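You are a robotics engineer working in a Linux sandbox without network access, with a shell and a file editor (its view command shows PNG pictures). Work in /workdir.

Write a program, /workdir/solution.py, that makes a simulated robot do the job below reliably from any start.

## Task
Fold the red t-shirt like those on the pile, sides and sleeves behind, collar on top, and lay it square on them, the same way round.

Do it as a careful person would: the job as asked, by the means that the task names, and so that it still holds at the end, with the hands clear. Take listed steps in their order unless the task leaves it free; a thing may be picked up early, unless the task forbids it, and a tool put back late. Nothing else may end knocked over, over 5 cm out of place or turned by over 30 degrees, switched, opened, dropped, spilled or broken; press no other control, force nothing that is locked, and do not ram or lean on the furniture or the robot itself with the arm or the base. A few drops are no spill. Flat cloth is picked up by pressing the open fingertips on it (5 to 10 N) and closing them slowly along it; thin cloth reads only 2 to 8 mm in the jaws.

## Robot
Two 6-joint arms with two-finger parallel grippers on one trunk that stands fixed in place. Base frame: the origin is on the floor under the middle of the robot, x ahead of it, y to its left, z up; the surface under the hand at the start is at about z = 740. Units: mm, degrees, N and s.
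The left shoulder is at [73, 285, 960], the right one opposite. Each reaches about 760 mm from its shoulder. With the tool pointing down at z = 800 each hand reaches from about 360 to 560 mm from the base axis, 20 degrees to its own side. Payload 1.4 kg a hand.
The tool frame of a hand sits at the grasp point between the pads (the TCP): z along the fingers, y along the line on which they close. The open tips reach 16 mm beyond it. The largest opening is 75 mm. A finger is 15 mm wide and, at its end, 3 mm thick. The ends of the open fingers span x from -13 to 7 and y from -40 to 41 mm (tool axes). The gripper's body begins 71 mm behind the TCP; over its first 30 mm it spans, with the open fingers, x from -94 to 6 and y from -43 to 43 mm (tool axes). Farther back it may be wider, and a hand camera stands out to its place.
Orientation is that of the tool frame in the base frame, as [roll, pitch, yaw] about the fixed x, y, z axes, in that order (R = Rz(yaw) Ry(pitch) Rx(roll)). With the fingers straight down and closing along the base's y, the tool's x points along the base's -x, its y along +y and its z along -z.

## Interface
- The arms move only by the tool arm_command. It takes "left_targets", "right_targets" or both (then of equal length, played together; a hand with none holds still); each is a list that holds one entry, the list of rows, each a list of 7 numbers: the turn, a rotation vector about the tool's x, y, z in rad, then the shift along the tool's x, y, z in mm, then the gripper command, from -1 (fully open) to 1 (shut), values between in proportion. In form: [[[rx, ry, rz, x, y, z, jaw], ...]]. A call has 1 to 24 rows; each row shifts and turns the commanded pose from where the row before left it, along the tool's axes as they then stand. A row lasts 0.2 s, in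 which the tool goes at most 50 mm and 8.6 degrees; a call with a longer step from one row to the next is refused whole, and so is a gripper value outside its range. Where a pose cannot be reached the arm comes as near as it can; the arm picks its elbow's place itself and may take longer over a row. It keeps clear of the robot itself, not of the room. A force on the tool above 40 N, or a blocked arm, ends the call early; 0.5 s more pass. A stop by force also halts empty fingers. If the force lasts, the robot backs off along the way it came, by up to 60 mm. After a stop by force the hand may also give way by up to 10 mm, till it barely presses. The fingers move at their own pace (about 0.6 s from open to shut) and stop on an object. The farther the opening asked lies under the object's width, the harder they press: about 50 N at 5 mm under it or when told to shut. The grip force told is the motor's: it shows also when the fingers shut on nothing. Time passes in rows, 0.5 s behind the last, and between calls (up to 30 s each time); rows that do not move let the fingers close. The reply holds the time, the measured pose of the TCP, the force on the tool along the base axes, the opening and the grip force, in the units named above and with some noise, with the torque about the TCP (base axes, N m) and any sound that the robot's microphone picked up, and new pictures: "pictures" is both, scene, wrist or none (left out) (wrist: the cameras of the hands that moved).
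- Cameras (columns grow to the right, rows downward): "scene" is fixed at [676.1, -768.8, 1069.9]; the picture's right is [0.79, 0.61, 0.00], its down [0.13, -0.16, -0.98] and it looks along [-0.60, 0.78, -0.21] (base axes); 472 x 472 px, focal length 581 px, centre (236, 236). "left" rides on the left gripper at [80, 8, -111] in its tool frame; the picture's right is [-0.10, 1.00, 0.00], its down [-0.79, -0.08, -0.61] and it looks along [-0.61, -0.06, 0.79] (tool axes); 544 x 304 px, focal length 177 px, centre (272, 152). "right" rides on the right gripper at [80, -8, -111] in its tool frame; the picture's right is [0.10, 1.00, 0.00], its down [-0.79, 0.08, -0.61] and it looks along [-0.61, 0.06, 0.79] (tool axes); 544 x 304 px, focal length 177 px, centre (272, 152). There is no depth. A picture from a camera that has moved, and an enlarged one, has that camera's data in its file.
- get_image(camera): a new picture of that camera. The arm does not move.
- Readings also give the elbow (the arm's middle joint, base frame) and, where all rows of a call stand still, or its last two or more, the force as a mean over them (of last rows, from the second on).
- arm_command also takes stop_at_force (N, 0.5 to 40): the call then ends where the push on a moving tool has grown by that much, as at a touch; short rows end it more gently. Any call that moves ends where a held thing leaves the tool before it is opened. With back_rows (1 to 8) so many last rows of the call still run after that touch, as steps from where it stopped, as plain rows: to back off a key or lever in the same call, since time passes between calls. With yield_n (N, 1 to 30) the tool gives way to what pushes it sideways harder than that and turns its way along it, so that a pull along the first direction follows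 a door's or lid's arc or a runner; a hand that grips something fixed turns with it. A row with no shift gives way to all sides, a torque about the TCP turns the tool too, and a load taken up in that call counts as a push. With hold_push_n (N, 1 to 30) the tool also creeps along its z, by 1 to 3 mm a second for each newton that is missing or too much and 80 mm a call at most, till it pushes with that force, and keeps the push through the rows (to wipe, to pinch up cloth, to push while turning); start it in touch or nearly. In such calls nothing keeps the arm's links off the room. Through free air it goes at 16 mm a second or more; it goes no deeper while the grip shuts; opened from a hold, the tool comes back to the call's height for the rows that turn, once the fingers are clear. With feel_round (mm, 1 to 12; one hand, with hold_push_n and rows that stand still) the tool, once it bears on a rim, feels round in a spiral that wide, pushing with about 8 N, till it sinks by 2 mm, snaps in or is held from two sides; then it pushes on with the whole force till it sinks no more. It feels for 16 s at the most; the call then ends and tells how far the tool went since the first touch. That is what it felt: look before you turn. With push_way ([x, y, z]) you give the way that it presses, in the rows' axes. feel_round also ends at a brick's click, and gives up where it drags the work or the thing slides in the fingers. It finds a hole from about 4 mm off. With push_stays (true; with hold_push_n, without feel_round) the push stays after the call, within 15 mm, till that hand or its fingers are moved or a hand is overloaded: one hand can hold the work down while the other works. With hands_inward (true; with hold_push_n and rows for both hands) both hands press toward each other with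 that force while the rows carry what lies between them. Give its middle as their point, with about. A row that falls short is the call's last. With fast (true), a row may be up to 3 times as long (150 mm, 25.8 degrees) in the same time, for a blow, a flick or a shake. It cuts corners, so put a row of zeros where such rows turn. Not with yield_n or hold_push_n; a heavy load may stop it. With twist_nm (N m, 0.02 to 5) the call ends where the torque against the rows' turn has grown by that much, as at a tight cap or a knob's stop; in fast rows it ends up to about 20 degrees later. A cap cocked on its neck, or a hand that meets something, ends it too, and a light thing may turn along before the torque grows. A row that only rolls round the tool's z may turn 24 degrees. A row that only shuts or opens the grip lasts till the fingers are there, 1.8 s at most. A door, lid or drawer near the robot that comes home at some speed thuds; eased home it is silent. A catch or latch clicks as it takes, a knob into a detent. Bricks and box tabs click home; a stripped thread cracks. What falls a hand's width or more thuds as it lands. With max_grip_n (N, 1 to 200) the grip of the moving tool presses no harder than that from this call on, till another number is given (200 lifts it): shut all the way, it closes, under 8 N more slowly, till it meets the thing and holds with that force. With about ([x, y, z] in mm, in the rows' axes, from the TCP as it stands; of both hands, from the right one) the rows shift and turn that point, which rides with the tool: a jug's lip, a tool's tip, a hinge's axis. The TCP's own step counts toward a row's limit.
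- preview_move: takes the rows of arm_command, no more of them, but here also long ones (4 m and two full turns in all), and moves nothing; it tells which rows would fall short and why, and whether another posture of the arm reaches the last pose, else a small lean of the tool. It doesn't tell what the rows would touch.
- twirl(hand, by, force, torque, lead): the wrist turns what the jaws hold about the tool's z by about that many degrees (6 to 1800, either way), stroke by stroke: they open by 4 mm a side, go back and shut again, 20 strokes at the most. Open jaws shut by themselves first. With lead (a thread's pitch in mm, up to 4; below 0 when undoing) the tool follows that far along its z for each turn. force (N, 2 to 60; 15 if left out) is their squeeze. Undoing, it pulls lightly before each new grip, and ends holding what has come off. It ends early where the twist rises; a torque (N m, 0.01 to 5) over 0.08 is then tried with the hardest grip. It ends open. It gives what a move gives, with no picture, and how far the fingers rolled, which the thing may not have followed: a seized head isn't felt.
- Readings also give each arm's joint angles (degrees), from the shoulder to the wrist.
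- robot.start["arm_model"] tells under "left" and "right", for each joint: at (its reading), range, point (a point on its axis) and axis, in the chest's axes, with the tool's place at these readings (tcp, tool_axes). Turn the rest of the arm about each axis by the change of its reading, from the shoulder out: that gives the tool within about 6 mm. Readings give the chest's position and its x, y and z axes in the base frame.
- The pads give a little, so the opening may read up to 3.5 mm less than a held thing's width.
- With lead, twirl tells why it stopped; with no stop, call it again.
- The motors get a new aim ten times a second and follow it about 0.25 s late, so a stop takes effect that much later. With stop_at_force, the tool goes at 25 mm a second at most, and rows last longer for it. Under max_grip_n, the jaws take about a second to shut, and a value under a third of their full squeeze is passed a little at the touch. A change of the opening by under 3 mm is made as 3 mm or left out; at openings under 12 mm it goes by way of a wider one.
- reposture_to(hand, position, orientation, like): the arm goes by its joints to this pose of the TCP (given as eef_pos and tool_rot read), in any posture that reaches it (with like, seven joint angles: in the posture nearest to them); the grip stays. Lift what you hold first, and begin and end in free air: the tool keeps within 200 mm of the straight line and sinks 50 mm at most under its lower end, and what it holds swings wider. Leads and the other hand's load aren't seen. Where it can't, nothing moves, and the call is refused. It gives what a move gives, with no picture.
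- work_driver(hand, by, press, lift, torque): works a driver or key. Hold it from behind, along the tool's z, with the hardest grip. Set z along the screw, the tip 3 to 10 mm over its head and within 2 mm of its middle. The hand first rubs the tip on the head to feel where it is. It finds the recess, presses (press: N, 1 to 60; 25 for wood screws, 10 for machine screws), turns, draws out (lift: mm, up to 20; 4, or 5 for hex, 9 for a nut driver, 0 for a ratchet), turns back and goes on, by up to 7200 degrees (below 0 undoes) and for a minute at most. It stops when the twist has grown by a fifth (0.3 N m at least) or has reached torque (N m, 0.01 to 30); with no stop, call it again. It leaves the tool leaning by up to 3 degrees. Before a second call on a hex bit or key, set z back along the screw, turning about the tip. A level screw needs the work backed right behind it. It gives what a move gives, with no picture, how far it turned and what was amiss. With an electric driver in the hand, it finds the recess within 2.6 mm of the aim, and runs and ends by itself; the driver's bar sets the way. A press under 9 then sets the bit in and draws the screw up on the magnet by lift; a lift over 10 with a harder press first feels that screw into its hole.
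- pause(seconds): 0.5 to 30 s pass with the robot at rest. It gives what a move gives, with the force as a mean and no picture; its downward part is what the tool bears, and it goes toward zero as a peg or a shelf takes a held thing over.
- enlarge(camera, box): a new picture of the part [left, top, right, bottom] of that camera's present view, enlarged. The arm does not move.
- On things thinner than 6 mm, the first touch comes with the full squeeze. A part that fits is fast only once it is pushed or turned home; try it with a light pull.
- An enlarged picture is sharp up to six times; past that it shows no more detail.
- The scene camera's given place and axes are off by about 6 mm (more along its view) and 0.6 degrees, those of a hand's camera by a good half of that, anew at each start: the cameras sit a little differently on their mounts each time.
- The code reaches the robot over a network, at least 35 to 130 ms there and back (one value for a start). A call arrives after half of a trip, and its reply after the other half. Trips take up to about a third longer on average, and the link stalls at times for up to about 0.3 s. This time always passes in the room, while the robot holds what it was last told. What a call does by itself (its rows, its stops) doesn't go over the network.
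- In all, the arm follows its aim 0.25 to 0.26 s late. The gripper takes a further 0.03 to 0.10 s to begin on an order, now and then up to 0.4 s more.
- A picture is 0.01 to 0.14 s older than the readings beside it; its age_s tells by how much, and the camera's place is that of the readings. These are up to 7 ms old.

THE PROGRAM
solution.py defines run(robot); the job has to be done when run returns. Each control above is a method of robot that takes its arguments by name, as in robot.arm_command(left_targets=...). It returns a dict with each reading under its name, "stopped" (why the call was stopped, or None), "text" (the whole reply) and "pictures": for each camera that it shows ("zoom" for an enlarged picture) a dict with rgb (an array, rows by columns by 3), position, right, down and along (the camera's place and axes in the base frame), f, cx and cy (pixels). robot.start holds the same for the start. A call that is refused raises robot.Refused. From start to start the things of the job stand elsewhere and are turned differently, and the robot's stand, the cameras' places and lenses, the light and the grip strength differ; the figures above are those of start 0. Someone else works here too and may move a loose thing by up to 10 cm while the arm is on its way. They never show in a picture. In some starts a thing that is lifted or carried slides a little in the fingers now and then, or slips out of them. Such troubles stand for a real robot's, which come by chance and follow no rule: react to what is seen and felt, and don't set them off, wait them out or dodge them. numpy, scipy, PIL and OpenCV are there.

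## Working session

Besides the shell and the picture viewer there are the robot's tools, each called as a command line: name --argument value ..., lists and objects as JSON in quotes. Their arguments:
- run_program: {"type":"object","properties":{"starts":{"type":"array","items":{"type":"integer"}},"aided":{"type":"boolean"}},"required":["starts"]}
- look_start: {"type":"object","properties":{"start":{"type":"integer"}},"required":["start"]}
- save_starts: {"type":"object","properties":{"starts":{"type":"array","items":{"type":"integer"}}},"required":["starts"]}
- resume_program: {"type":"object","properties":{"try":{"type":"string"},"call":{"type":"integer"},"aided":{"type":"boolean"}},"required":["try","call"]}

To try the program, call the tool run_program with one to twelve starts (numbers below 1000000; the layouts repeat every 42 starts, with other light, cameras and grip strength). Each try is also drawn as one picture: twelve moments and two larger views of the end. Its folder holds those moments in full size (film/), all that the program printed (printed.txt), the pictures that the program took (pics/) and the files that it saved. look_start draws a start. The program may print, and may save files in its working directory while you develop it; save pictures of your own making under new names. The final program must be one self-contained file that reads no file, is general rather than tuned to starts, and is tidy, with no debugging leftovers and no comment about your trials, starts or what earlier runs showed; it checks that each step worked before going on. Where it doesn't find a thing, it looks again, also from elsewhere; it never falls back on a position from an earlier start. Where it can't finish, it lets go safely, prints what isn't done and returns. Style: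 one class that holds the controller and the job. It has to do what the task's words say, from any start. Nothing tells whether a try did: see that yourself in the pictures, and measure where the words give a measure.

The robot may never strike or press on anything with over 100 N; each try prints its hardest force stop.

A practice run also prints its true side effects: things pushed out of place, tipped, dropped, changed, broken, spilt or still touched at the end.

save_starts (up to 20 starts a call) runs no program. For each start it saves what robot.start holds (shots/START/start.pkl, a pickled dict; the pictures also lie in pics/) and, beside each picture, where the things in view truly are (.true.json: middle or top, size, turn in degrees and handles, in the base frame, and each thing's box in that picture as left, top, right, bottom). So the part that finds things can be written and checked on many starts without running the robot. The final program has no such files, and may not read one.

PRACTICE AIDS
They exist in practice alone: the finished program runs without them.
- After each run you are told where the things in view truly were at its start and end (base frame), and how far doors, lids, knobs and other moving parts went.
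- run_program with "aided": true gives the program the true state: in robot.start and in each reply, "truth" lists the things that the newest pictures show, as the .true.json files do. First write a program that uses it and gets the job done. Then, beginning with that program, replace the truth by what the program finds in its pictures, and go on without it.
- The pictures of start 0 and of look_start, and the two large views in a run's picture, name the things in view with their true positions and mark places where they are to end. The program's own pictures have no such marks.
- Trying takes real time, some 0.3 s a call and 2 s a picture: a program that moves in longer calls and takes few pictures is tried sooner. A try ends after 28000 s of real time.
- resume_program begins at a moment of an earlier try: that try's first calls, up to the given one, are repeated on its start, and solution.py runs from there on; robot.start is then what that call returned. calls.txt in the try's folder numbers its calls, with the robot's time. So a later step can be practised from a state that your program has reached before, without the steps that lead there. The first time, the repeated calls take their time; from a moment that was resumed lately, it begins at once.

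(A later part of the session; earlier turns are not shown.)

```bash
cd /workdir; sed -n 1,520p dev/core.py
```

```text
"""Fold the red t-shirt from the basket and lay it on the pile of folded ones."""
from collections import namedtuple
from contextlib import suppress
from itertools import product

import cv2
import numpy as np
from scipy.ndimage import map_coordinates
from scipy.optimize import least_squares, minimize
from scipy.spatial.transform import Rotation, Slerp

UP = np.array([0.0, 0.0, 1.0])
SIDE = {"left": 1.0, "right": -1.0}

# The arm: links (mm), the bend built into the forearm and the joints' ranges (degrees).
UPPER_ARM, FOREARM, WRIST, HAND, BEND = 264.0, 252.3, 74.0, np.array([44.0, 0.0, 166.4]), 13.76
LOW = np.array([-148.0, -88, 2, -88, 2, -118])
HIGH = np.array([173.0, 118, 175, 88, 178, 118])
FINGER = 16.0
WIDEST = 75.0
REST = np.array([-15.0, 0, 105, 70, 90, 0])
# Postures that show the table in front of the robot from many sides.
SURVEY = {
    "left": [[-21, -6, 123, 79, 43, 99], [45, 22, 55, 74, 84, 107], [34, -3, 89, 51, 66, 86],
             [36, 6, 125, 2, 59, -91], [25, 39, 61, 72, 92, -32], [77, 11, 114, 76, 134, -100]],
    "right": [[-39, -3, 138, 67, 45, 101], [-30, -5, 136, 27, 41, 108], [20, 11, 123, 11, 53, 105],
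              [44, 37, 49, 71, 85, 99], [55, 34, 73, 79, 131, -2], [20, -23, 149, 10, 50, -102]],
}
# Spread of an arm's errors: joint zeros, camera shift, camera turn, shift of the whole arm.
ERROR_SPREAD = np.repeat([0.6, 2.5, 3.5, 0.35, 4.0], 3)

# The table and what stands on it. Charts of it have 1 mm pixels, columns along x, rows along y.
TABLE, PILE_TOP, RIM = 740.0, 779.0, 820.0
CHART_ORIGIN, CHART_SIZE = np.array([100.0, -1060.0]), (700, 1340)
BASKET_HALF, PILE_HALF = np.array([148.0, 113.0]), np.array([114.5, 94.5])
# The flat shirt, measured from the middle of its neck: u toward the hem, v to the left.
TOP_EDGE = ([0, 25, 51, 132, 238], [0, -3, -13, 33, 92])
LENGTH, BODY_HALF = 410.0, 154.0
# The strip that is left once the sides are folded in: its half width, and where the hands take it.
STRIP_HALF, GRIP_ACROSS, GRIP_FROM, GRIP_TO = 97.0, 68.0, 8.0, 60.0
DROP = LENGTH + 7 - GRIP_TO
HEM = 0

Place = namedtuple("Place", "middle angle")
BASKET_ZONE = Place(np.array([420.0, -310.0, RIM]), 0.0)
ASIDE = Place(np.array([325.0, -840.0, RIM]), -65.0)
HANG = np.array([465.0, -200.0, 1380.0])
View = namedtuple("View", "rgb eye axes focal centre free")


class Setback(Exception):
    """A step did not work out."""


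class FaceUp(Setback):
    """The shirt has come to lie on its back."""


def vec(*values):
    return np.array(values, float)


def unit(v):
    return np.asarray(v, float) / max(np.linalg.norm(v), 1e-9)


def turn(axis, degrees):
    return Rotation.from_rotvec(unit(axis) * np.radians(degrees)).as_matrix()


def heading(degrees):
    a = np.radians(degrees)
    return np.stack([np.cos(a), np.sin(a), 0 * a], -1)


def angle_of(v):
    return np.degrees(np.arctan2(v[1], v[0]))


def level(point, z):
    return vec(point[0], point[1], z)


def tool(yaw, lean):
    """Tool axes with the fingers down, leaning toward the heading yaw and closing across it."""
    return turn(UP, yaw) @ turn([0, 1, 0], 180 - lean)


def foot(hand):
    return vec(60, 300 * SIDE[hand], 960)


def bearing(hand, point):
    return angle_of(point - foot(hand))


def forward(hand, q):
    """Place and axes of the tool for one set of joint angles or for an array of sets."""
    q, s = np.asarray(q, float), -SIDE[hand]
    out, pitch = heading(s * q[..., 0]), q[..., 1:4].sum(-1)
    place = foot(hand) + 20 * out
    for length, slope in ((UPPER_ARM, q[..., 1]), (FOREARM, q[..., 1] + q[..., 2] - BEND), (WRIST, pitch)):
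        slope = np.radians(slope)[..., None]
        place = place + length * (out * np.sin(slope) + UP * np.cos(slope))
    arm = Rotation.from_euler("ZY", np.stack([s * q[..., 0], pitch], -1), degrees=True)
    wrist = Rotation.from_euler("XZ", np.stack([s * (q[..., 4] - 90), s * q[..., 5]], -1), degrees=True)
    axes = (arm * wrist).as_matrix()
    return place + axes @ HAND, axes


def inverse(hand, place, axes):
    """Joint angles for a tool pose; out of reach, the arm is stretched toward it."""
    s, w = -SIDE[hand], place - axes @ HAND - foot(hand)
    yaw = angle_of(w)
    out = heading(yaw)
    pitch = (np.degrees(np.arctan2(axes[:, 2] @ out, axes[2, 2])) + 60) % 360 - 60
    m = tool(yaw, 180 - pitch).T @ axes
    u, v = w @ out - 20 - WRIST * np.sin(np.radians(pitch)), w[2] - WRIST * np.cos(np.radians(pitch))
    elbow = np.arccos(np.clip((u * u + v * v - UPPER_ARM ** 2 - FOREARM ** 2) / (2 * UPPER_ARM * FOREARM), -1, 1))
    lift = np.degrees(np.arctan2(u, v) - np.arctan2(FOREARM * np.sin(elbow), UPPER_ARM + FOREARM * np.cos(elbow)))
    elbow = np.degrees(elbow) + BEND
    return vec(s * yaw, lift, elbow, pitch - lift - elbow, 90 + s * np.degrees(np.arctan2(-m[1, 2], m[2, 2])),
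               s * np.degrees(np.arctan2(-m[0, 1], m[0, 0])))


def comfortable(q, height):
    """Whether no joint is near its limit, nor the elbow stretched; only the table is worth a long reach."""
    return min((q - LOW).min(), (HIGH - q).min()) >= 3 and q[2] - BEND >= np.interp(height, [800, 1000], [15, 36])


def drift(hand, error):
    """Shift of an arm with these errors; its readings agree with the room in front of its foot."""
    q = vec(20, 15, 115, 50, 90, 20)
    return error[12:] + forward(hand, q)[0] - forward(hand, q + error[:6])[0]


def corrected(view, hand, q, error):
    """The view with the camera where it truly is on an arm with these errors."""
    (p0, a0), (p1, a1) = forward(hand, q), forward(hand, q + error[:6])
    mount = Rotation.from_rotvec(np.radians(error[9:12])).as_matrix()
    return view._replace(eye=p1 + drift(hand, error) + a1 @ (a0.T @ (view.eye - p0) + error[6:9]),
                         axes=view.axes @ a0 @ mount.T @ a1.T)


def project(view, points):
    d = (points - view.eye) @ view.axes.T
    return view.centre + view.focal * d[..., :2] / np.maximum(d[..., 2:], 1e-3)


def rays(view, pixels):
    d = (np.asarray(pixels, float) - view.centre) / view.focal
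    return np.concatenate([d, np.ones_like(d[..., :1])], -1) @ view.axes


def finger_clearance(u, v, opening=0.0):
    """How far a direction (in pixels from a hand camera's centre) lies clear of the gripper."""
    return np.minimum(70 - v, np.maximum(-34 - v, 0.85 * (abs(u) - 0.65 * (v + 34 + opening))))


def chart(view, z):
    """The picture spread out on the level z, and where it shows that level."""
    x, y = np.meshgrid(*(o + np.arange(n, dtype=np.float32) for o, n in zip(CHART_ORIGIN, CHART_SIZE)))
    uv = project(view, np.stack([x, y, np.full_like(x, z)], -1)).astype(np.float32) - 0.5
    uv = np.clip(uv, -9, 9999)
    return cv2.remap(view.rgb, uv, None, cv2.INTER_LINEAR), cv2.remap(view.free, uv, None, cv2.INTER_NEAREST) > 0


def white_balance(rgb):
    """Gains that take the colour cast out of a camera's picture of the grey table."""
    light = rgb.min(2)
    grey = np.median(rgb[light >= np.percentile(light, 60)], 0)
    return grey.min() / grey


def redness(rgb):
    r, g, b = np.moveaxis(rgb.astype(np.float32), -1, 0)
    return (r - g - 2 * np.maximum(g - b, 0)) / (r + g + 20)


def is_red(rgb):
    return redness(rgb) > 0.2


def outlines(mask, least):
    """Outlines of the patches of a mask that cover at least so many pixels, the largest first."""
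    found = cv2.findContours(mask.astype(np.uint8), cv2.RETR_EXTERNAL, cv2.CHAIN_APPROX_NONE)[0]
    return sorted((c[:, 0] for c in found if cv2.contourArea(c) >= least), key=cv2.contourArea, reverse=True)


def filled(outline, shape):
    return cv2.drawContours(np.zeros(shape[:2], np.uint8), [outline], 0, 1, -1) > 0


def disc(size):
    return cv2.getStructuringElement(cv2.MORPH_ELLIPSE, (size, size))


def closed(mask, size):
    return cv2.morphologyEx(mask.astype(np.uint8), cv2.MORPH_CLOSE, disc(size)) > 0


def middle_of(mask):
    return np.argwhere(mask).mean(0)[::-1] + CHART_ORIGIN


def whiteness(rgb, patch):
    """How white the largest light spot inside a red patch is, from 0 to 1."""
    white = np.clip(1.15 - redness(rgb) / 0.3, 0, 1) * cv2.erode(patch.astype(np.uint8), disc(7))
    spots = outlines(white > 0.5, 0)
    return white * cv2.dilate(filled(spots[0], rgb.shape).astype(np.uint8), disc(15)) if spots else 0 * white


def printed_patch(rgb):
    """The red patch of a chart that encloses the most print, and that print."""
    patches = [filled(o, rgb.shape) for o in outlines(closed(is_red(rgb), 31), 15000)]
    prints = [whiteness(rgb, patch) for patch in patches]
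    best = max(zip(patches, prints), key=lambda pair: (pair[1] > 0.5).sum(), default=None)
    return best if best and (best[1] > 0.5).sum() > 2000 else None


def match_print(pattern, white):
    """The affine map that lays the pattern on the print in a chart, or None."""
    warp = np.float32(np.c_[np.eye(2), middle_of(white > 0.5) - CHART_ORIGIN - (len(pattern) - 1) / 2])
    try:
        for blur in (4, 2):
            score, warp = cv2.findTransformECC(cv2.GaussianBlur(pattern, (0, 0), blur),
                                               cv2.GaussianBlur(white, (0, 0), blur), warp, cv2.MOTION_AFFINE)
    except cv2.error:
        return None
    return warp if score > 0.88 else None


def fit_rim(views, near):
    """Place of the basket whose rim, a thin light line, is best seen around a point, or None."""
    total, count = 0.0, 1e-3
    for view in views:
        rgb, seen = chart(view, RIM)
        light = cv2.GaussianBlur(rgb.min(2).astype(np.float32), (0, 0), 1.2)
        light = np.log(np.maximum(light, 0.5 * np.percentile(light[seen], 80)))
        ridge = cv2.morphologyEx(light, cv2.MORPH_TOPHAT, np.ones((13, 13), np.uint8))
        total, count = total + np.minimum(ridge, 0.15) * (seen & ~is_red(rgb)), count + seen
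    ridge = np.float32(total / count)
    along = np.linspace(-0.85, 0.85, 12)
    rim = np.concatenate([np.c_[along, s + 0 * along][:, ::k] for s in (-1, 1) for k in (-1, 1)]) * BASKET_HALF

    def support(image, poses):
        u, v = heading(poses[:, 2:])[..., :2], heading(poses[:, 2:] + 90)[..., :2]
        points = poses[:, None, :2] + rim[:, :1] * u + rim[:, 1:] * v - CHART_ORIGIN
        values = map_coordinates(image, [points[..., 1], points[..., 0]], order=1)
        return np.sqrt(values.reshape(len(poses), 4, -1).mean(2) + 1e-3).mean(1) ** 2

    steps = np.arange(-120, 121, 5.0)
    poses = np.stack(np.meshgrid(near.middle[0] + steps, near.middle[1] + steps, near.angle + np.arange(-45, 46, 3)), -1).reshape(-1, 3)
    best = poses[np.argmax(support(cv2.GaussianBlur(ridge, (0, 0), 3), poses))]
    fit = minimize(lambda x: -support(ridge, x[None])[0], best, method="Nelder-Mead",
                   options={"initial_simplex": best + np.r_[np.zeros((1, 3)), np.diag([3, 3, 1.5])]})
    return Place(level(fit.x, RIM), fit.x[2]) if -fit.fun > 0.05 else None


def lowest_ray(view, near=None):
    """The steepest ray to the hanging shirt: near the vertical through a ray, or else under its lowest broad lobe."""
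    found = [outline for outline in outlines(is_red(view.rgb), 1000) if rays(view, outline)[:, 2].max() > 0]
    if not found:
        return None

    def directions(mask):
        d = rays(view, np.argwhere(mask)[:, ::-1] + 0.5)
        return d / np.linalg.norm(d, axis=1, keepdims=True)

    shirt, width = filled(found[0], view.rgb.shape), 0.05
    if near is None:
        depth = cv2.distanceTransform(np.uint8(shirt), cv2.DIST_L2, 5)
        near, width = min(directions(depth >= min(12, depth.max())), key=lambda d: d[2]), 0.07
    shirt = directions(shirt)
    shirt = shirt[abs(shirt @ unit(np.cross(near, UP))) < width]
    return unit(shirt[shirt[:, 2] < shirt[:, 2].min() + 0.01].mean(0)) if len(shirt) else None


def spot(place, u, v, z):
    """The point u along a place's heading and v to the left of it, at the height z."""
    return level(place.middle + u * heading(place.angle) + v * heading(place.angle + 90), z)


def sample(image, place, u, v):
    """A chart's values at points given along and across a place's heading."""
    along, across = heading(place.angle), heading(place.angle + 90)
    x, y = (place.middle[i] - CHART_ORIGIN[i] + u * along[i] + v * across[i] for i in (0, 1))
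    return map_coordinates(np.float32(image), np.broadcast_arrays(y, x), order=1)


def shirt_patch(view, pile):
    """The patch of the chart that the shirt covers beside the pile, and whether its print shows."""
    rgb, seen = chart(view, TABLE + 4)
    corners = np.array([spot(pile, i * (PILE_HALF[0] + 4), j * (PILE_HALF[1] + 4), pile.middle[2] + 6)
                        for i in (-1, 1) for j in (-1, 1)])
    cast = view.eye + (corners - view.eye) * (view.eye[2] - TABLE - 4) / (view.eye[2] - corners[0, 2])
    hidden = filled(cv2.convexHull(np.int32(np.r_[corners, cast][:, :2] - CHART_ORIGIN)), rgb.shape)
    red = cv2.morphologyEx(np.uint8(is_red(rgb) & seen & ~hidden), cv2.MORPH_OPEN, disc(5))
    found = outlines(red, 8000)
    if not found:
        return None, False
    patch = filled(found[0], rgb.shape)
    return patch, (whiteness(rgb, patch) > 0.5).sum() > 1000


def top_edge(right, left):
    """Points of the shirt's top edge, so far to the right and left, with the way into the cloth."""
    v = np.r_[np.arange(-right, left + 1, 8.0), np.arange(-56, 57, 8.0)]
    return np.c_[np.interp(abs(v), *TOP_EDGE), v, 1.1 + 0 * v, 0 * v]


def body_outline():
    """Points round the flat shirt without its sleeves, with the way into the cloth."""
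    seams = [(u, side * BODY_HALF, 0, -side) for u in np.arange(210.0, 380, 12) for side in (-1, 1)]
    return np.r_[top_edge(125, 125), seams, [(LENGTH + 8, v, -1, 0) for v in np.arange(-120.0, 121, 20)]]


def fit_edge(patch, edge, near, reach=70.0, swing=24):
    """Place of the neck, heading for the hem, at which these edge points fit the patch best, and the misfit."""
    inside = np.uint8(patch)
    distance = cv2.distanceTransform(1 - inside, cv2.DIST_L2, 5) - cv2.distanceTransform(inside, cv2.DIST_L2, 5)

    def misfit(poses):
        along, across = heading(poses[:, 2:])[..., :2], heading(poses[:, 2:] + 90)[..., :2]
        total = 0
        for depth in (-6, 0, 6):
            u, v = (edge[:, :2] + depth * edge[:, 2:]).T[..., None]
            points = poses[:, None, :2] - CHART_ORIGIN + u * along + v * across
            total += np.log1p(((map_coordinates(distance, points.T[::-1], order=1, mode="nearest") + depth) / 3) ** 2)
        return total.mean(0) / 3

    border = outlines(patch, 0)[0][::3] + CHART_ORIGIN
    border = np.r_[border[np.linalg.norm(border - near.middle[:2], axis=1) < reach], [near.middle[:2]]]
    poses = np.array([(x, y, near.angle + a) for x, y in border for a in range(-swing, swing + 1, 3)])
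    best = poses[np.argmin(misfit(poses))]
    fit = minimize(lambda x: misfit(x[None])[0], best, method="Nelder-Mead",
                   options={"initial_simplex": best + np.r_[np.zeros((1, 3)), np.diag([2, 2, 2])]})
    return Place(level(fit.x, TABLE), fit.x[2]), fit.fun


def sleeve_spot(patch, neck, side):
    """Where to pinch the sleeve on this side, so far along and out from the neck; None if it is not spread out."""
    u, v = np.arange(20.0, 250), np.arange(BODY_HALF - 20, 280)
    covered = sample(patch, neck, u[:, None], side * v) > 0.5
    wide = np.flatnonzero(covered.sum(0) > 28)
    if not len(wide) or v[wide[-1]] < BODY_HALF + 25:
        return None
    out = min(wide[-1] - 24, 194 - int(v[0]))
    return u[covered[:, out + 10:out + 20].any(1)].mean(), v[out]


def side_edges(patch, neck, u):
    """How far the shirt reaches to the right and to the left of its middle line, so far from the neck."""
    v = np.arange(-300.0, 301)
    covered = sample(patch, neck, np.asarray(u, float)[:, None], v) > 0.5
    return -np.where(covered, v, 0).min(1), np.where(covered, v, 0).max(1)


def crossing(eyes, directions):
    """The point nearest to all rays."""
    across = [np.eye(3) - np.outer(d, d) for d in directions]
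    return np.linalg.lstsq(sum(across), sum(a @ e for a, e in zip(across, eyes)), rcond=None)[0]


def area(middle, half_x, half_y, z):
    return region(Place(middle, 0), (-half_x, half_x), (-half_y, half_y), z)


def region(place, along, across, z):
    """A grid of points over a rectangle that is given along and across a place's heading."""
    return np.array([spot(place, u, v, z) for u in np.linspace(*along, 5) for v in np.linspace(*across, 7)])


class ShirtFolder:
    """Drives both arms in the room's true frame and does the job with them."""

    def __init__(self, robot):
        self.robot = robot
        self.state = dict(robot.start)
        self.error = {hand: np.zeros(15) for hand in SIDE}
        self.jaw = {hand: min(self.state[hand + "_opening"], WIDEST) for hand in SIDE}
        self.mount, self.gains, self.grips = {}, {}, {}
        self.pile, self.skew = None, 0.0
        for hand in SIDE:
            picture, (place, axes) = robot.start["pictures"][hand], self.read_pose(hand)
            self.mount[hand] = (axes.T @ (picture["position"] - place),
                                np.array([picture[k] for k in ("right", "down", "along")]) @ axes)
            self.gains[hand] = white_balance(picture["rgb"])

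    # ---- Moving ----

    def call(self, name, **arguments):
        reply = getattr(self.robot, name)(**arguments)
        self.state.update(reply)
        return reply

    def read_pose(self, hand):
        axes = Rotation.from_euler("xyz", self.state[hand + "_tool_rot"], degrees=True).as_matrix()
        return vec(*self.state[hand + "_eef_pos"]), axes

    def joints(self, hand):
        return inverse(hand, *self.read_pose(hand))

    def pose(self, hand, q=None):
        """True place and axes of the fingertips, now or at these joint readings."""
        place, axes = forward(hand, (self.joints(hand) if q is None else q) + self.error[hand][:6])
        return place + drift(hand, self.error[hand]) + FINGER * axes[..., 2], axes

    def solve(self, hand, tip, axes):
        """Joint readings that put the fingertips there, leaning the tool as far as the reach asks."""
        tip, hinge = tip - drift(hand, self.error[hand]), heading(bearing(hand, tip) - 90)
        for height, lean in product((tip[2], TABLE), sorted(range(-60, 91), key=abs)):
            leant = turn(hinge, lean) @ axes
            for _ in range(4):
                q = inverse(hand, tip - FINGER * leant[:, 2], leant) - self.error[hand][:6]
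                if abs(q[5]) < HIGH[5] - 4:
                    break
                leant = leant @ turn(UP, SIDE[hand] * (q[5] - np.sign(q[5]) * (HIGH[5] - 6)))
            if comfortable(q, height):
                return q
        raise Setback(f"the {hand} hand cannot reach {tip.round()}")

    def send(self, rows, **options):
        for i in range(0, max(map(len, rows.values())), 24):
            reply = self.call("arm_command", **{h + "_targets": [r[i:i + 24]] for h, r in rows.items()}, **options)
            if reply["stopped"]:
                raise Setback(reply["stopped"].split(";")[0])

    def follow(self, tracks, step=44.0, gently=False):
        """Go through finely spaced joint readings, the hands in time with each other."""
        poses = {hand: forward(hand, track) for hand, track in tracks.items()}
        poses = {hand: (p, Rotation.from_matrix(a)) for hand, (p, a) in poses.items()}
        cost = np.max([np.maximum(np.linalg.norm(np.diff(p, axis=0), axis=1) / step,
                                  np.degrees((r[:-1].inv() * r[1:]).magnitude()) / 8) for p, r in poses.values()], 0)
        clock = np.r_[0, np.cumsum(cost + 1e-6)]
        share = np.linspace(0, 1, int(np.ceil(clock[-1] * (1.6 if gently else 1))) + 1)
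        ticks = clock[-1] * ((1 - np.cos(np.pi * share)) / 2 if gently else share)
        rows = {}
        for hand, (p, r) in poses.items():
            p, r = np.array([np.interp(ticks, clock, c) for c in p.T]).T, Slerp(clock, r)(ticks)
            rows[hand] = np.c_[(r[:-1].inv() * r[1:]).as_rotvec(), r[:-1].inv().apply(np.diff(p, axis=0)),
                               np.full(len(ticks) - 1, 1 - 2 * self.jaw[hand] / WIDEST)].tolist()
        self.send(rows)
        for hand, (p, _) in poses.items():
            if np.linalg.norm(self.read_pose(hand)[0] - p[-1]) > 35:
                raise Setback(f"the {hand} hand falls short of its aim")

    def swing(self, postures, **pace):
        """Go to joint readings by turning the joints evenly."""
        self.follow({hand: np.linspace(self.joints(hand), q, 40) for hand, q in postures.items()}, **pace)

    def travel(self, ways, step=44.0, gently=False):
        """Take the fingertips along straight lines through poses, as many for each hand."""
        tracks = {}
        for hand, way in ways.items():
            tracks[hand] = [self.joints(hand)]
            for (p0, a0), (p1, a1) in zip([self.pose(hand)] + way, way):
                spin = Rotation.from_matrix(a0.T @ a1).as_rotvec()
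                for t in np.linspace(0, 1, 13)[1:]:
                    axes = a0 @ Rotation.from_rotvec(t * spin).as_matrix()
                    tracks[hand].append(self.solve(hand, p0 + t * (p1 - p0), axes))
        self.follow(tracks, step, gently)

    def settle(self, goals, within=3.5):
        """Take up what the soft joints have left short of these poses."""
        for _ in range(2):
            short = {h: [g] for h, g in goals.items() if np.linalg.norm(self.pose(h)[0] - g[0]) > within}
            if short:
                self.travel(short)

    def jaws(self, openings, rows=1, **options):
        """Bring the jaws to these openings over so many rows while the tools stand still."""
        steps = {hand: np.linspace(self.jaw[hand], opening, rows + 1)[1:] for hand, opening in openings.items()}
        self.jaw.update(openings)
        self.send({h: [[0.0] * 6 + [1 - 2 * float(o) / WIDEST] for o in s] for h, s in steps.items()}, **options)

    def holds(self, hand):
        return self.jaw[hand] == 0 and self.state[hand + "_opening"] > 0.8

    def check_hold(self, *hands):
        if not all(map(self.holds, hands)):
            raise Setback("the shirt slipped from the fingers")

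    # ---- Seeing ----

    def snap(self, hand, points=None):
        """A view from a hand's camera, enlarged to the points if any are given."""
        picture = self.call("get_image", camera=hand)["pictures"][hand]
        view = self.as_view(hand, picture)
        if points is not None:
            uv = project(view, points)
            box = np.r_[np.maximum(uv.min(0) - 12, 0), np.minimum(uv.max(0) + 12, view.rgb.shape[1::-1])]
            view = self.as_view(hand, self.call("enlarge", camera=hand, box=[int(b) for b in box])["pictures"]["zoom"])
        return view

    def as_view(self, hand, picture):
        view = View(np.uint8(picture["rgb"] * self.gains[hand]), vec(*picture["position"]),
                    np.array([picture[k] for k in ("right", "down", "along")]), picture["f"],
                    vec(picture["cx"], picture["cy"]), None)
        pixels = np.stack(np.meshgrid(*map(np.arange, view.rgb.shape[1::-1])), -1)
        d = rays(view, pixels) @ self.read_pose(hand)[1] @ self.mount[hand][1].T
        free = finger_clearance(*np.moveaxis(177 * d[..., :2] / d[..., 2:], -1, 0), self.jaw[hand]) > 0
        return corrected(view._replace(free=free.astype(np.uint8)), hand, self.joints(hand), self.error[hand])

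    def viewpoint(self, hand, points, lowest=930.0):
        """Joint readings from which the camera sees level points large, squarely and clear of the fingers."""
        offset, camera = self.mount[hand]
        low, high = np.maximum(LOW + 6, [-95, -35, 35, -90, 35, -120]), np.minimum(HIGH - 6, [75, 120, 180, 90, 145, 120])

        def merit(q):
            tip, axes = self.pose(hand, q)
            eye = tip + axes @ (offset - FINGER * UP)
            d = points - eye[:, None]
            seen = d @ axes @ camera.T
            u, v = np.moveaxis(177 * seen[..., :2] / np.maximum(seen[..., 2:], 1), -1, 0)
            margin = np.minimum(np.minimum(250 - abs(u), v + 150), finger_clearance(u, v)).min(1)
            distance = np.linalg.norm(d, axis=2)
            facing = np.maximum(-d[..., 2] / distance, 1e-6)
            return ((np.log(facing / distance ** 2) + 2 * facing).mean(1) + 0.1 * np.minimum(margin - 6, 0)
                    - 0.05 * np.maximum(lowest - np.minimum(tip[:, 2], eye[:, 2] - 20), 0)
```

```bash
cd /workdir; sed -n 520,1049p dev/core.py
```

```text
                    - 0.05 * np.maximum(lowest - np.minimum(tip[:, 2], eye[:, 2] - 20), 0)
                    - 0.05 * np.maximum(160 - np.minimum(tip[:, 0], eye[:, 0]), 0) - 0.002 * abs(q - REST).max(1))

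        random = np.random.default_rng(0)
        q = random.uniform(low, high, (4000, 6))
        for spread in (15, 10, 6, 4, 2, 1):
            q = q[np.argsort(-merit(q))[:30]]
            q = np.clip(np.r_[q, np.repeat(q, 30, 0) + random.normal(0, spread, (900, 6))], low, high)
        return q[np.argmax(merit(q))]

    def aim(self, hand, points):
        self.jaw[hand] = 0.0
        self.swing({hand: self.viewpoint(hand, points)})
        self.call("pause", seconds=1.0)

    def look(self, hand, points):
        self.aim(hand, points)
        return self.snap(hand, points)

    def rest(self, *hands):
        self.swing({hand: REST for hand in hands})

    def calibrate(self):
        """Find both arms' errors from the print on the pile as it shows from many postures; gives its place."""
        self.jaw = {hand: 0.0 for hand in SIDE}
        self.rest(*SIDE)
        for aside in (0, 6, -6):
            shots = []
            for hand in SIDE:
                for posture in SURVEY[hand]:
                    self.swing({hand: posture + vec(aside, 0, 0, 0, 0, 0)})
                    self.call("pause", seconds=0.5)
                    view = self.snap(hand)
                    found = printed_patch(chart(view, PILE_TOP)[0])
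                    if found:
                        shots.append((hand, self.joints(hand), view, found[1]))
                self.rest(hand)
            mark = self.fit_errors(shots)
            if mark is not None:
                return mark
        raise Setback("the print on the pile is not to be made out")

    def fit_errors(self, shots):
        """Set the arms' errors so that all views of the print agree; gives its place, or None if they don't."""
        marks = 40.0 * np.array([(0, 0), (1, 0), (-1, 0), (0, 1), (0, -1)])
        seen = []
        for *_, white in sorted(shots, key=lambda shot: -shot[2].axes[2, 2] ** 2):
            pattern = cv2.getRectSubPix(white, (161, 161), tuple(middle_of(white > 0.5) - CHART_ORIGIN))
            warps = [(shot, match_print(pattern, shot[3])) for shot in shots]
            seen = max(seen, [(hand, q, view, np.c_[marks + 80, np.ones(5)] @ warp.T + CHART_ORIGIN)
                              for (hand, q, view, _), warp in warps if warp is not None], key=len)
            if len(seen) == len(shots):
                break
        if min(sum(shot[0] == hand for shot in seen) for hand in SIDE) < 4:
            return None

        def misfit(x):
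            points = x[30:33] + np.c_[marks @ (np.eye(2) + x[33:].reshape(2, 2)), np.zeros(5)]
            error = dict(zip(SIDE, x[:30].reshape(2, 15)))
            pixels = [project(corrected(view, hand, q, error[hand]), points)
                      - project(view, np.c_[spots, np.full(5, PILE_TOP)]) for hand, q, view, spots in seen]
            return np.r_[np.ravel(pixels) / 0.7, x[:30] / np.tile(ERROR_SPREAD, 2), (x[32] - PILE_TOP) / 3]

        fit = least_squares(misfit, np.r_[np.zeros(30), seen[0][3][0], PILE_TOP, np.zeros(4)], x_scale="jac")
        if np.std(fit.fun[:-31]) > 1.5:
            return None
        self.error = dict(zip(SIDE, fit.x[:30].reshape(2, 15)))
        return fit.x[30:33]

    # ---- The pile and the basket ----

    def find_pile(self, near):
        """Place of the pile's top; its angle points to the collar."""
        for half in (150, 230):
            found = printed_patch(chart(self.look("left", area(near, half, half, PILE_TOP)), PILE_TOP)[0])
            if found:
                middle, size, angle = cv2.minAreaRect(outlines(found[0], 0)[0])
                near, angle = level(middle + CHART_ORIGIN, PILE_TOP), (angle + 45) % 90 - 45
                if abs(min(size) - 185) < 15 and abs(max(size) - 223) < 15:
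                    return Place(near + 4 * heading(angle), angle)
        raise Setback("the pile is not to be seen")

    def find_basket(self, *places):
        """Place of the basket, looked for from several sides round each of these places."""
        for near in places:
            views = []
            for shift in (0, -90, 90):
                self.aim("right", area(near.middle + vec(0, shift, 0), 150, 130, RIM - 30))
                views.append(self.snap("right"))
                basket = fit_rim(views, near)
                if basket:
                    return basket
        raise Setback("the basket is not to be seen")

    def move_basket(self, basket, goal):
        """Slide the basket to the goal, again if it does not stand there; gives its place."""
        for _ in range(4):
            basket = self.find_basket(*((goal, basket) if self.slide_basket(basket, goal) else (basket, goal)))
            if np.linalg.norm(basket.middle - goal.middle) < 28 and abs(basket.angle - goal.angle) < 12:
                return basket
        raise Setback("the basket does not go where it should")

    def slide_basket(self, basket, goal):
        """Take the basket by its left wall and slide it round the right arm's foot; tells whether it was held."""
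        def grip_at(place):
            return level(place.middle + BASKET_HALF[1] * heading(place.angle + 90), RIM - 28), tool(place.angle, 30)

        base = level(foot("right"), RIM)
        ends = np.array([(np.linalg.norm(p.middle - base), bearing("right", p.middle), p.angle) for p in (basket, goal)])
        way = [grip_at(Place(base + r * heading(a), angle)) for r, a, angle in np.linspace(*ends, 7)[1:]]
        tip, axes = grip_at(basket)
        self.jaw["right"] = 44.0
        self.swing({"right": self.solve("right", tip + 120 * UP, axes)})
        self.travel({"right": [(tip + 45 * UP, axes)]})
        self.settle({"right": (tip + 45 * UP, axes)})
        self.travel({"right": [(tip, axes)]}, 25)
        self.jaws({"right": 0.0})
        held = self.holds("right")
        if held:
            self.travel({"right": way})
        self.jaws({"right": 30.0})
        tip, axes = self.pose("right")
        self.travel({"right": [(tip + 50 * UP, axes), (tip - 50 * axes[:, 2] + 100 * UP, axes)]})
        return held

    # ---- Handling cloth ----

    def upright(self, hand, tip, lean=0.0, roll=0.0):
        """The reachable pose at tip whose tool leans nearest to so much away from the arm's foot."""
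        return tip, self.pose(hand, self.solve(hand, tip, tool(bearing(hand, tip), lean) @ turn(UP, roll)))[1]

    def squarely(self, hand, tip, yaw, lean=0):
        """The pose at tip with level fingertips that close across yaw, leaning no more than the reach asks."""
        for axes in (tool(yaw, more) for more in range(lean, 46)):
            pressed = tip - drift(hand, self.error[hand]) - 22 * UP - (FINGER - 4) * axes[:, 2]
            if comfortable(inverse(hand, pressed, axes) - self.error[hand][:6], TABLE):
                return tip, axes
        raise Setback(f"the {hand} hand cannot pinch at {tip.round()}")

    def pinch(self, spots, opening, push, hover):
        """Press the open fingertips on cloth at these poses and shut them; tells whether all hold some."""
        self.jaw.update({hand: opening for hand in spots})
        self.swing({hand: self.solve(hand, tip + hover * UP, axes) for hand, (tip, axes) in spots.items()})
        near = {hand: (tip + 12 * UP, axes) for hand, (tip, axes) in spots.items()}
        self.travel({hand: [pose] for hand, pose in near.items()})
        self.settle(near)
        ways = {hand: self.press(hand, push, np.interp(range(12), [4, 10], [opening, 0])) for hand in spots}
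        self.travel({hand: [(self.pose(hand)[0] - 22 * way + 12 * UP, self.pose(hand)[1])] for hand, way in ways.items()})
        return all(map(self.holds, spots))

    def press(self, hand, push, openings, shift=np.zeros(3)):
        """Go through these openings with the fingertips pressed on the table; gives the way of the push.

        The soft wrist would skid if the push were not aimed back at the arm.
        """
        tip, axes = self.pose(hand)
        way = unit(-UP - (1.2 + 0.4 * axes[2, 2]) * level(axes[:, 2], 0) - 0.1 * heading(bearing(hand, tip)))
        steps = np.diff(openings, prepend=openings[0])[:, None] / np.ptp(openings) * (shift @ axes)
        rows = np.c_[0 * steps, steps, 1 - 2 * openings / WIDEST].tolist()
        self.jaw[hand] = openings[-1]
        for rows in (rows, [[0.0] * 6 + rows[-1][6:]] * 3):
            if not self.call("arm_command", hold_push_n=float(-push * way[2]), push_way=(way @ axes).tolist(),
                             **{hand + "_targets": [rows]})["stopped"]:
                break
        return way

    def pinch_firmly(self, spots, inward, opening=46.0, hover=60.0):
        """Pinch; where that catches nothing, try again a little farther into the cloth."""
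        for again in range(3):
            if self.pinch({hand: (tip + 6 * again * inward, axes) for hand, (tip, axes) in spots.items()},
                          opening + 6 * again, 6.5 + 1.5 * again, hover):
                return
            self.let_go({hand: np.zeros(3) for hand in spots}, 44.0)
        raise Setback("the fingers catch no cloth")

    def let_go(self, shifts, opening=32.0, rise=6.0):
        """Open the jaws, draw them off the cloth by these shifts and lift them."""
        self.jaws({hand: opening for hand in shifts})
        poses = {hand: self.pose(hand) for hand in shifts}
        self.travel({hand: [(tip + shifts[hand] + rise * UP, axes), (tip + 1.2 * shifts[hand] + 70 * UP, axes)]
                     for hand, (tip, axes) in poses.items()}, 25)

    def lift(self, *hands):
        self.travel({hand: [(self.pose(hand)[0] + 75 * UP, self.pose(hand)[1])] for hand in hands}, 25)

    def set_down(self):
        """Lay down what the hands still hold, well beside the pile, and take them away."""
        holding = [hand for hand in SIDE if self.holds(hand)]
        for hand in SIDE:
            tip, axes = self.pose(hand)
            if holding[-1:] == [hand]:
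                free = vec(380, -340 + 60 * SIDE[hand], 1180)
                self.travel({hand: [(level(tip, max(tip[2], 1180)), axes), self.upright(hand, free, 45),
                                    self.upright(hand, level(free, TABLE + 50))]})
            self.jaws({hand: 44.0})
            tip, axes = self.pose(hand)
            self.travel({hand: [(level(tip - 40 * axes[:, 2], max(tip[2], 960)), axes)]})
            self.rest(hand)

    # ---- From the basket to the table ----

    def take_from_basket(self, basket):
        """Pinch the sleeve at the near end of the heap and lift it; tells whether the shirt was in the basket."""
        view = self.look("right", area(basket.middle - 50 * heading(basket.angle), 90, 90, TABLE + 10))
        along = heading(basket.angle)
        heaps = [o + CHART_ORIGIN for o in outlines(is_red(chart(view, TABLE + 8)[0]), 4000)]
        heaps = [o for o in heaps if np.linalg.norm(o.mean(0) - basket.middle[:2]) < 170]
        if not heaps:
            return False
        tip = spot(Place(level(heaps[0][np.argmin(heaps[0] @ along[:2])], 0), basket.angle), 17, -8, TABLE + 6)
        axes = self.pose("right", self.solve("right", tip + 10 * UP, tool(basket.angle, 0)))[1]
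        self.watch_post()
        self.pinch_firmly({"right": (tip, axes)}, along, 45.0, 130.0)
        base, toward = level(foot("right"), 0), bearing("right", tip)
        way = [self.upright("right", base + r * heading(toward + a) + z * UP, lean)
               for r, a, z, lean in ((550, 8, 1200, 65), (500, 18, 1350, 90))]
        self.travel({"right": [(level(tip, 940), axes)] + way})
        return True

    def take_from_table(self, toward):
        """Pinch the corner of the shirt that lies farthest toward this heading and lift it."""
        border = outlines(self.survey(self.place_for_shirt(262, 20, 268), (-30, 420), (-230, 230))[0], 0)[0] + CHART_ORIGIN
        corner = border[np.argmax(border @ heading(toward)[:2])]
        inward = unit(level(border[np.linalg.norm(border - corner, axis=1) < 50].mean(0) - corner, 0))
        tip = level(corner, TABLE + 6) + 26 * inward
        self.pinch_firmly({"right": self.squarely("right", tip, bearing("right", tip))}, inward, 40.0)
        self.travel({"right": [self.upright("right", level(tip, 1000), 30), self.upright("right", vec(480, -330, 1320), 85)]})
        self.watch_post()

    def watch_post(self, height=1053.0, lean=55.0):
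        """Turn the left camera to where the hanging shirt ends."""
        toward = bearing("left", HANG)
        self.jaw["left"] = 56.0
        self.swing({"left": self.solve("left", level(HANG, height) - 175 * heading(toward), tool(toward, lean))})

    def sight_low_tip(self, near=None):
        """The left camera's place and its ray to the low tip of the hanging shirt, once that is at rest."""
        last = np.zeros(3)
        for _ in range(7):
            view = self.snap("left")
            ray = lowest_ray(view, near)
            if ray is None:
                raise Setback("no shirt hangs from the right hand")
            if np.linalg.norm(ray - last) < 0.015:
                break
            last = ray
            self.call("pause", seconds=0.5)
        return view.eye, unit(ray)

    def catch_low_tip(self):
        """Let the shirt hang from the right hand and take its lowest corner with the left."""
        self.swing({"right": self.solve("right", HANG, tool(15, 90))}, gently=True)
        for _ in range(3):
            above = self.sight_low_tip()
            self.watch_post(1020.0, 85.0)
            tip = crossing(*zip(above, self.sight_low_tip(above[1])))
            if np.linalg.norm(tip - level(HANG, 980)) < 170:
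                axes = tool(bearing("left", tip), 90)
                self.travel({"left": [(tip + ahead * axes[:, 2] + up * UP, axes) for ahead, up in ((-95, -10), (-30, -20))]})
                self.travel({"left": [(tip + 22 * axes[:, 2] + 13 * UP, axes)]})
                self.jaws({"left": 0.0})
                if self.holds("left"):
                    return
            self.watch_post()
        raise Setback("the left hand does not catch the hanging shirt")

    def place_for_shirt(self, x, angle, margin):
        """Where the neck is to lie, so that the left sleeve is clear of the pile."""
        edge = min(spot(self.pile, u, -PILE_HALF[1], 0)[1] for u in (-PILE_HALF[0], 0))
        return Place(vec(x, edge - margin, TABLE), angle)

    def spread(self):
        """Draw the shirt out on the table by the two corners held; gives where its neck should then lie."""
        neck = self.place_for_shirt(297, 36, 275)
        neck.middle[1] = min(neck.middle[1], -392)
        span = np.linalg.norm(self.pose("left")[0] - self.pose("right")[0]) + 18
        angle, roll = neck.angle - 48, {"left": 70, "right": -60}
        end = spot(neck, 414, 106, 0) - span / 2 * heading(angle + 90)
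        run = (end[0] - 208) / heading(angle)[0]

        def station(share, z, lean):
            return end - (1 - share) * run * heading(angle), angle, z, lean

        def go(*stations, **pace):
            self.travel({hand: [self.upright(hand, spot(Place(middle, a), 0, side * span / 2, TABLE + z + 4 * side),
                                             lean, roll[hand]) for middle, a, z, lean in stations]
                         for hand, side in SIDE.items()}, **pace)
            self.check_hold(*SIDE)

        go((vec(420, -290, 0), 0, 460, 75))
        go(station(0, 325, 30), gently=True)
        go(station(0.07, 265, 30), station(0.55, 135, 20), station(0.88, 48, 5), station(1, 22, 0), step=36)
        self.jaws({"left": 40.0, "right": 44.0})
        ways = {}
        for hand in SIDE:
            tip, axes = self.pose(hand)
            back = -35 * axes[:, 2] + 8 * UP if hand == "left" else 14 * heading(neck.angle - 70) + 10 * UP
            ways[hand] = [(tip + back, axes), (tip + 1.5 * back + 70 * UP, axes)]
        self.travel(ways, 25)
        return Place(spot(neck, 8, 30, TABLE), neck.angle - 3)

    # ---- Folding ----

    def survey(self, near, along, across):
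        """The patch that the shirt covers and whether its print shows, seen with the left hand out of the way."""
        self.jaw = {hand: 0.0 for hand in SIDE}
        self.swing({"left": self.solve("left", vec(380, 70, 1000), tool(-70, 25))})
        for points in (region(near, along, across, TABLE), area(vec(430, -420, 0), 220, 280, TABLE)):
            patch, face_up = shirt_patch(self.look("right", points), self.pile)
            if patch is not None:
                return patch, face_up
        raise Setback("the shirt is not to be seen on the table")

    def take_top(self, neck, across, near, far, stretch):
        """Pinch the cloth between near and far behind the neck with both hands, so far to either side."""
        tips = {hand: spot(neck, (near + far) / 2, side * across, TABLE + 10 + 2 * side) for hand, side in SIDE.items()}
        spots = {"left": self.squarely("left", tips["left"], bearing("left", tips["left"]), 30),
                 "right": self.squarely("right", tips["right"], neck.angle - 65, -14)}
        self.pinch_firmly(spots, heading(neck.angle), far - near)
        self.grips = {hand: (across + stretch, turn(UP, -neck.angle) @ axes) for hand, (_, axes) in spots.items()}
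        self.skew = 0.0

    def carry(self, *stations, **pace):
        """Take the held top edge through stations: a place, how far along it, a height and the cloth's slant.

        The left hand gives way along the cloth by the skew, and the right one draws it up as much.
        """
        def pose(hand, place, u, z, slant=0.0):
            (v, axes), (ahead, down) = self.grips[hand], SIDE[hand] * self.skew * heading(90 - slant)[:2]
            return spot(place, u + ahead, SIDE[hand] * v, z - down), turn(UP, place.angle) @ axes

        self.travel({hand: [pose(hand, *station) for station in stations] for hand in SIDE}, **pace)
        self.check_hold(*SIDE)

    def shake_out(self, neck, goal):
        """Lift the shirt by its shoulders and lay it flat, face down, with the neck at the goal."""
        self.take_top(neck, 132.0, 37.0, 83.0, 4.0)
        self.carry((neck, 105, TABLE + 130), (goal, 200, TABLE + 400), step=36)
        self.carry((goal, 414, TABLE + 372), gently=True)
        self.carry((goal, 408, TABLE + 322), (goal, 215, TABLE + 172), (goal, 67, TABLE + 70), step=33)
        self.carry((goal, 77, TABLE + 20), (goal, 68, TABLE + 14), step=18)
        self.smooth_pleats(goal)

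    def smooth_pleats(self, goal):
        for hand in SIDE:
            self.press(hand, 4.0, np.interp(range(11), [3, 9], [0, 60]), -22 * heading(goal.angle))
        self.lift(*SIDE)

    def flatten(self, neck):
        """Shake the roughly spread shirt out till it lies flat; gives its neck and where to pinch the sleeves."""
        patch, face_up = self.survey(neck, (-30, 220), (-220, 220))
        neck, misfit = fit_edge(patch, top_edge(110, 238), neck)
        if misfit > 1.1:
            raise Setback("the shoulders do not show")
        if face_up:
            raise FaceUp("the shirt lies face up")
        goal = self.place_for_shirt(264, 20, 268)
        for _ in range(3):
            self.shake_out(neck, goal)
            patch, _ = self.survey(goal, (-30, 420), (-230, 230))
            neck, misfit = fit_edge(patch, body_outline(), goal)
            sleeves = {side: sleeve_spot(patch, neck, side) for side in (-1, 1)}
            if misfit < 1.8 and all(sleeves.values()) and fit_edge(patch, top_edge(66, 66), neck, 15, 6)[1] < 0.7:
                return neck, sleeves
            if misfit > 2.8:
                break
        raise Setback("the shirt does not lie flat")

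    def turn_over(self, goal, axes, rise):
        """Take the cloth in the right hand along an arch, so high, to the goal."""
        tip, first = self.pose("right")
        spin = Rotation.from_matrix(first.T @ axes).as_rotvec()
        self.travel({"right": [(tip + (goal - tip) * (1 - np.cos(np.pi * t)) / 2 + rise * np.sin(np.pi * t) * UP,
                                first @ Rotation.from_rotvec(t * spin).as_matrix()) for t in np.linspace(0, 1, 7)[1:]]}, 33)
        self.check_hold("right")

    def fold_side(self, neck, side, u, v):
        """Turn a side over onto the back by its sleeve, pinched at u, v, and smooth the sleeve out."""
        inward, axes = -side * heading(neck.angle + 90), tool(neck.angle, 0)
        self.pinch_firmly({"right": self.squarely("right", spot(neck, u, side * v, TABLE + 6), neck.angle)}, inward)
        root = v - 23
        goal = spot(neck, u - 8, side * (2 * STRIP_HALF - root + 18), TABLE + 23 + 3 * side)
        self.turn_over(goal, axes, 0.7 * (root - STRIP_HALF))
        short = np.clip(2 * (self.fold_edge(neck, side) - STRIP_HALF), 0, 60)
        self.travel({"right": [(goal + short * inward, axes)]}, 25)
        self.let_go({"right": 55 * inward}, 32.0, 2)

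    def fold_edge(self, neck, side):
        """How far from the middle line the fold lies that the right hand is making."""
        rgb, seen = chart(self.snap("right"), TABLE + 8)
        v = np.arange(50.0, 200)
        bare = sample(seen & ~is_red(rgb), neck, np.arange(60.0, 111, 5)[:, None], side * v) > 0.5
        bare = np.minimum(bare[:, :-6], bare[:, 6:])
        return np.median(v[bare.argmax(1)])

    def fold_hem(self, neck, side, half):
        inward = -side * heading(neck.angle + 90)
        self.pinch_firmly({"right": self.squarely("right", spot(neck, 345, side * 124, TABLE + 6), neck.angle)}, inward)
        self.turn_over(spot(neck, 345, side * (2 * half - 101), TABLE + 18), self.pose("right")[1], 22)
        self.let_go({"right": 58 * inward}, 30.0, -2)

    def find_strip(self, near, length):
        """Place of the folded strip's neck, midway between its sides."""
        patch, _ = self.survey(near, (-30, length), (-130, 150))
        neck, misfit = fit_edge(patch, top_edge(66, 66), near)
        right, left = side_edges(patch, neck, np.arange(40, 181, 20))
        if misfit > 1.2 or not 145 < np.median(right + left) < 225 or max(right + left) > 250:
            raise Setback("the sides are not folded in properly")
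        return Place(spot(neck, 0, (left - right)[:3].mean() / 2, TABLE), neck.angle)

    def draw_near(self, neck):
        """Drag the collar end of the strip well into the left arm's reach; gives its new place."""
        tip = spot(neck, 40, 62, TABLE + 8)
        toward = level(foot("left") - tip, 0)
        distance = np.linalg.norm(toward) - 600
        if distance < 20:
            return neck
        shift, twist = distance * unit(toward), -distance / 5
        self.pinch_firmly({"right": self.squarely("right", tip, neck.angle - 90)}, heading(neck.angle))
        self.travel({"right": [(level(tip + shift, TABLE + 14), turn(UP, twist) @ self.pose("right")[1])]}, 20)
        self.let_go({"right": -20 * heading(neck.angle + twist)}, 40.0)
        return self.find_strip(Place(neck.middle + shift, neck.angle + twist), 220)

    def hem_offset(self, z):
        """How far to the left of the pile's middle line the hem hangs, beyond the pile and so high."""
        view = self.snap("right")
        rgb, seen = chart(view, z)
        u, v = np.arange(PILE_HALF[0] + 20, 300), np.arange(-170.0, 171)
        red = sample(is_red(rgb) & seen, self.pile, u[:, None], v) > 0.5
        wide = np.flatnonzero(red.sum(1) > 30)
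        if len(wide) < 40:
            raise Setback("the hem of the hanging strip is not to be seen")
        rows, eye = wide[15:35], (view.eye - self.pile.middle) @ turn(UP, self.pile.angle)
        middle = np.median([(v[row][0] + v[row][-1]) / 2 for row in red[rows]])
        return eye[1] + (middle - eye[1]) * (u[wide[10]] - eye[0]) / (u[rows].mean() - eye[0])

    def hang_straight(self):
        """Hold the strip beyond the pile and tilt its top edge till the hem hangs right under it."""
        z, (v, axes) = TABLE + 24, self.grips["right"]
        self.grips["right"] = v, turn([1, 0, 0], 13) @ axes
        self.carry((self.pile, 150, TABLE + DROP + 70), gently=True)
        for _ in range(4):
            self.carry((self.pile, 172, z + DROP), gently=True)
            self.call("pause", seconds=1.0)
            offset = self.hem_offset(z)
            if abs(offset) < 6:
                break
            self.skew = np.clip(self.skew + offset * GRIP_ACROSS / DROP, -16, 16)
        self.grips["right"] = v, axes

    def lay_lower_half(self, touch=90):
        pile, top = self.pile, self.pile.middle[2] + DROP
        self.carry((pile, 165, top + 20), (pile, touch + 10, top + 18), gently=True)
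        self.carry((pile, touch - 12, top - 4), (pile, touch - 70, top - 24, 4), (pile, touch - 130, top - 62, 8),
                   (pile, touch - 190, top - 115, 12), (pile, -148, top - 160, 16), step=28)

    def lay_upper_half(self, end=42, stroke=90, rise=0):
        pile, top = self.pile, self.pile.middle[2]
        self.carry((pile, -140, top + 168), (pile, -55, top + 140, -25), (pile, end - 27, top + 85, -60),
                   (pile, end + 4, top + 48, -80), (pile, end, top + 30, -90), step=28)
        self.let_go({hand: stroke * heading(pile.angle) for hand in SIDE}, 30.0, rise)

    def lift_strip(self, neck):
        self.take_top(neck, GRIP_ACROSS, GRIP_FROM, GRIP_TO, 1.0)
        self.carry((neck, 85, TABLE + 130), (neck._replace(angle=neck.angle - 6), 150, TABLE + DROP + 80), step=36)

    def lay_on_pile(self, neck):
        """Hang the strip over the pile, lay its lower half toward the robot and its upper half back over that."""
        self.lift_strip(neck)
        self.hang_straight()
        self.lay_lower_half()
        self.lay_upper_half()

    def inspect(self):
        """Look whether the shirt lies square on the pile."""
        self.rest("right")
        view = self.look("left", area(self.pile.middle, 160, 150, PILE_TOP + 10))
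        self.rest("left")
        return view

    # ---- The job ----

    def make_strip(self, basket):
        """Get the shirt out, flat and folded to a strip, beginning anew from a corner if a step fails."""
        toward, in_basket = -70, True
        for _ in range(6):
            try:
                in_basket = in_basket and self.take_from_basket(basket)
                if not in_basket:
                    self.take_from_table(toward)
                    toward = 45
                self.catch_low_tip()
                in_basket = False
                neck, sleeves = self.flatten(self.spread())
                for side, (u, v) in sleeves.items():
                    if HEM:
                        self.fold_hem(neck, side, STRIP_HALF - 6)
                    self.fold_side(neck, side, u, v)
                return self.draw_near(self.find_strip(neck, 420))
            except Setback as setback:
                print(f"Beginning anew: {setback}.")
                toward = 120 if isinstance(setback, FaceUp) else toward
                self.set_down()
        raise Setback("the shirt would not fold")

    def work(self):
        """Do the job; where that cannot be, let go safely and say what is not done."""
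        undone = ["the shirt is not folded on the pile"]
        try:
            self.pile = self.find_pile(self.calibrate() + vec(50, 0, 0))
            self.rest("left")
            home = self.find_basket(BASKET_ZONE)
            undone.append("the basket is not back in its place")
            basket = self.move_basket(home, ASIDE)
            neck = self.make_strip(basket)
            self.rest("right")
            self.pile = self.find_pile(self.pile.middle)
            self.lay_on_pile(neck)
            undone.pop(0)
            self.inspect()
            self.move_basket(self.find_basket(basket), home)
            self.rest("right")
        except (Setback, self.robot.Refused) as trouble:
            print(f"Not done: {' and '.join(undone)} ({trouble}).")
            with suppress(Setback, self.robot.Refused):
                self.set_down()


def run(robot):
    ShirtFolder(robot).work()
```

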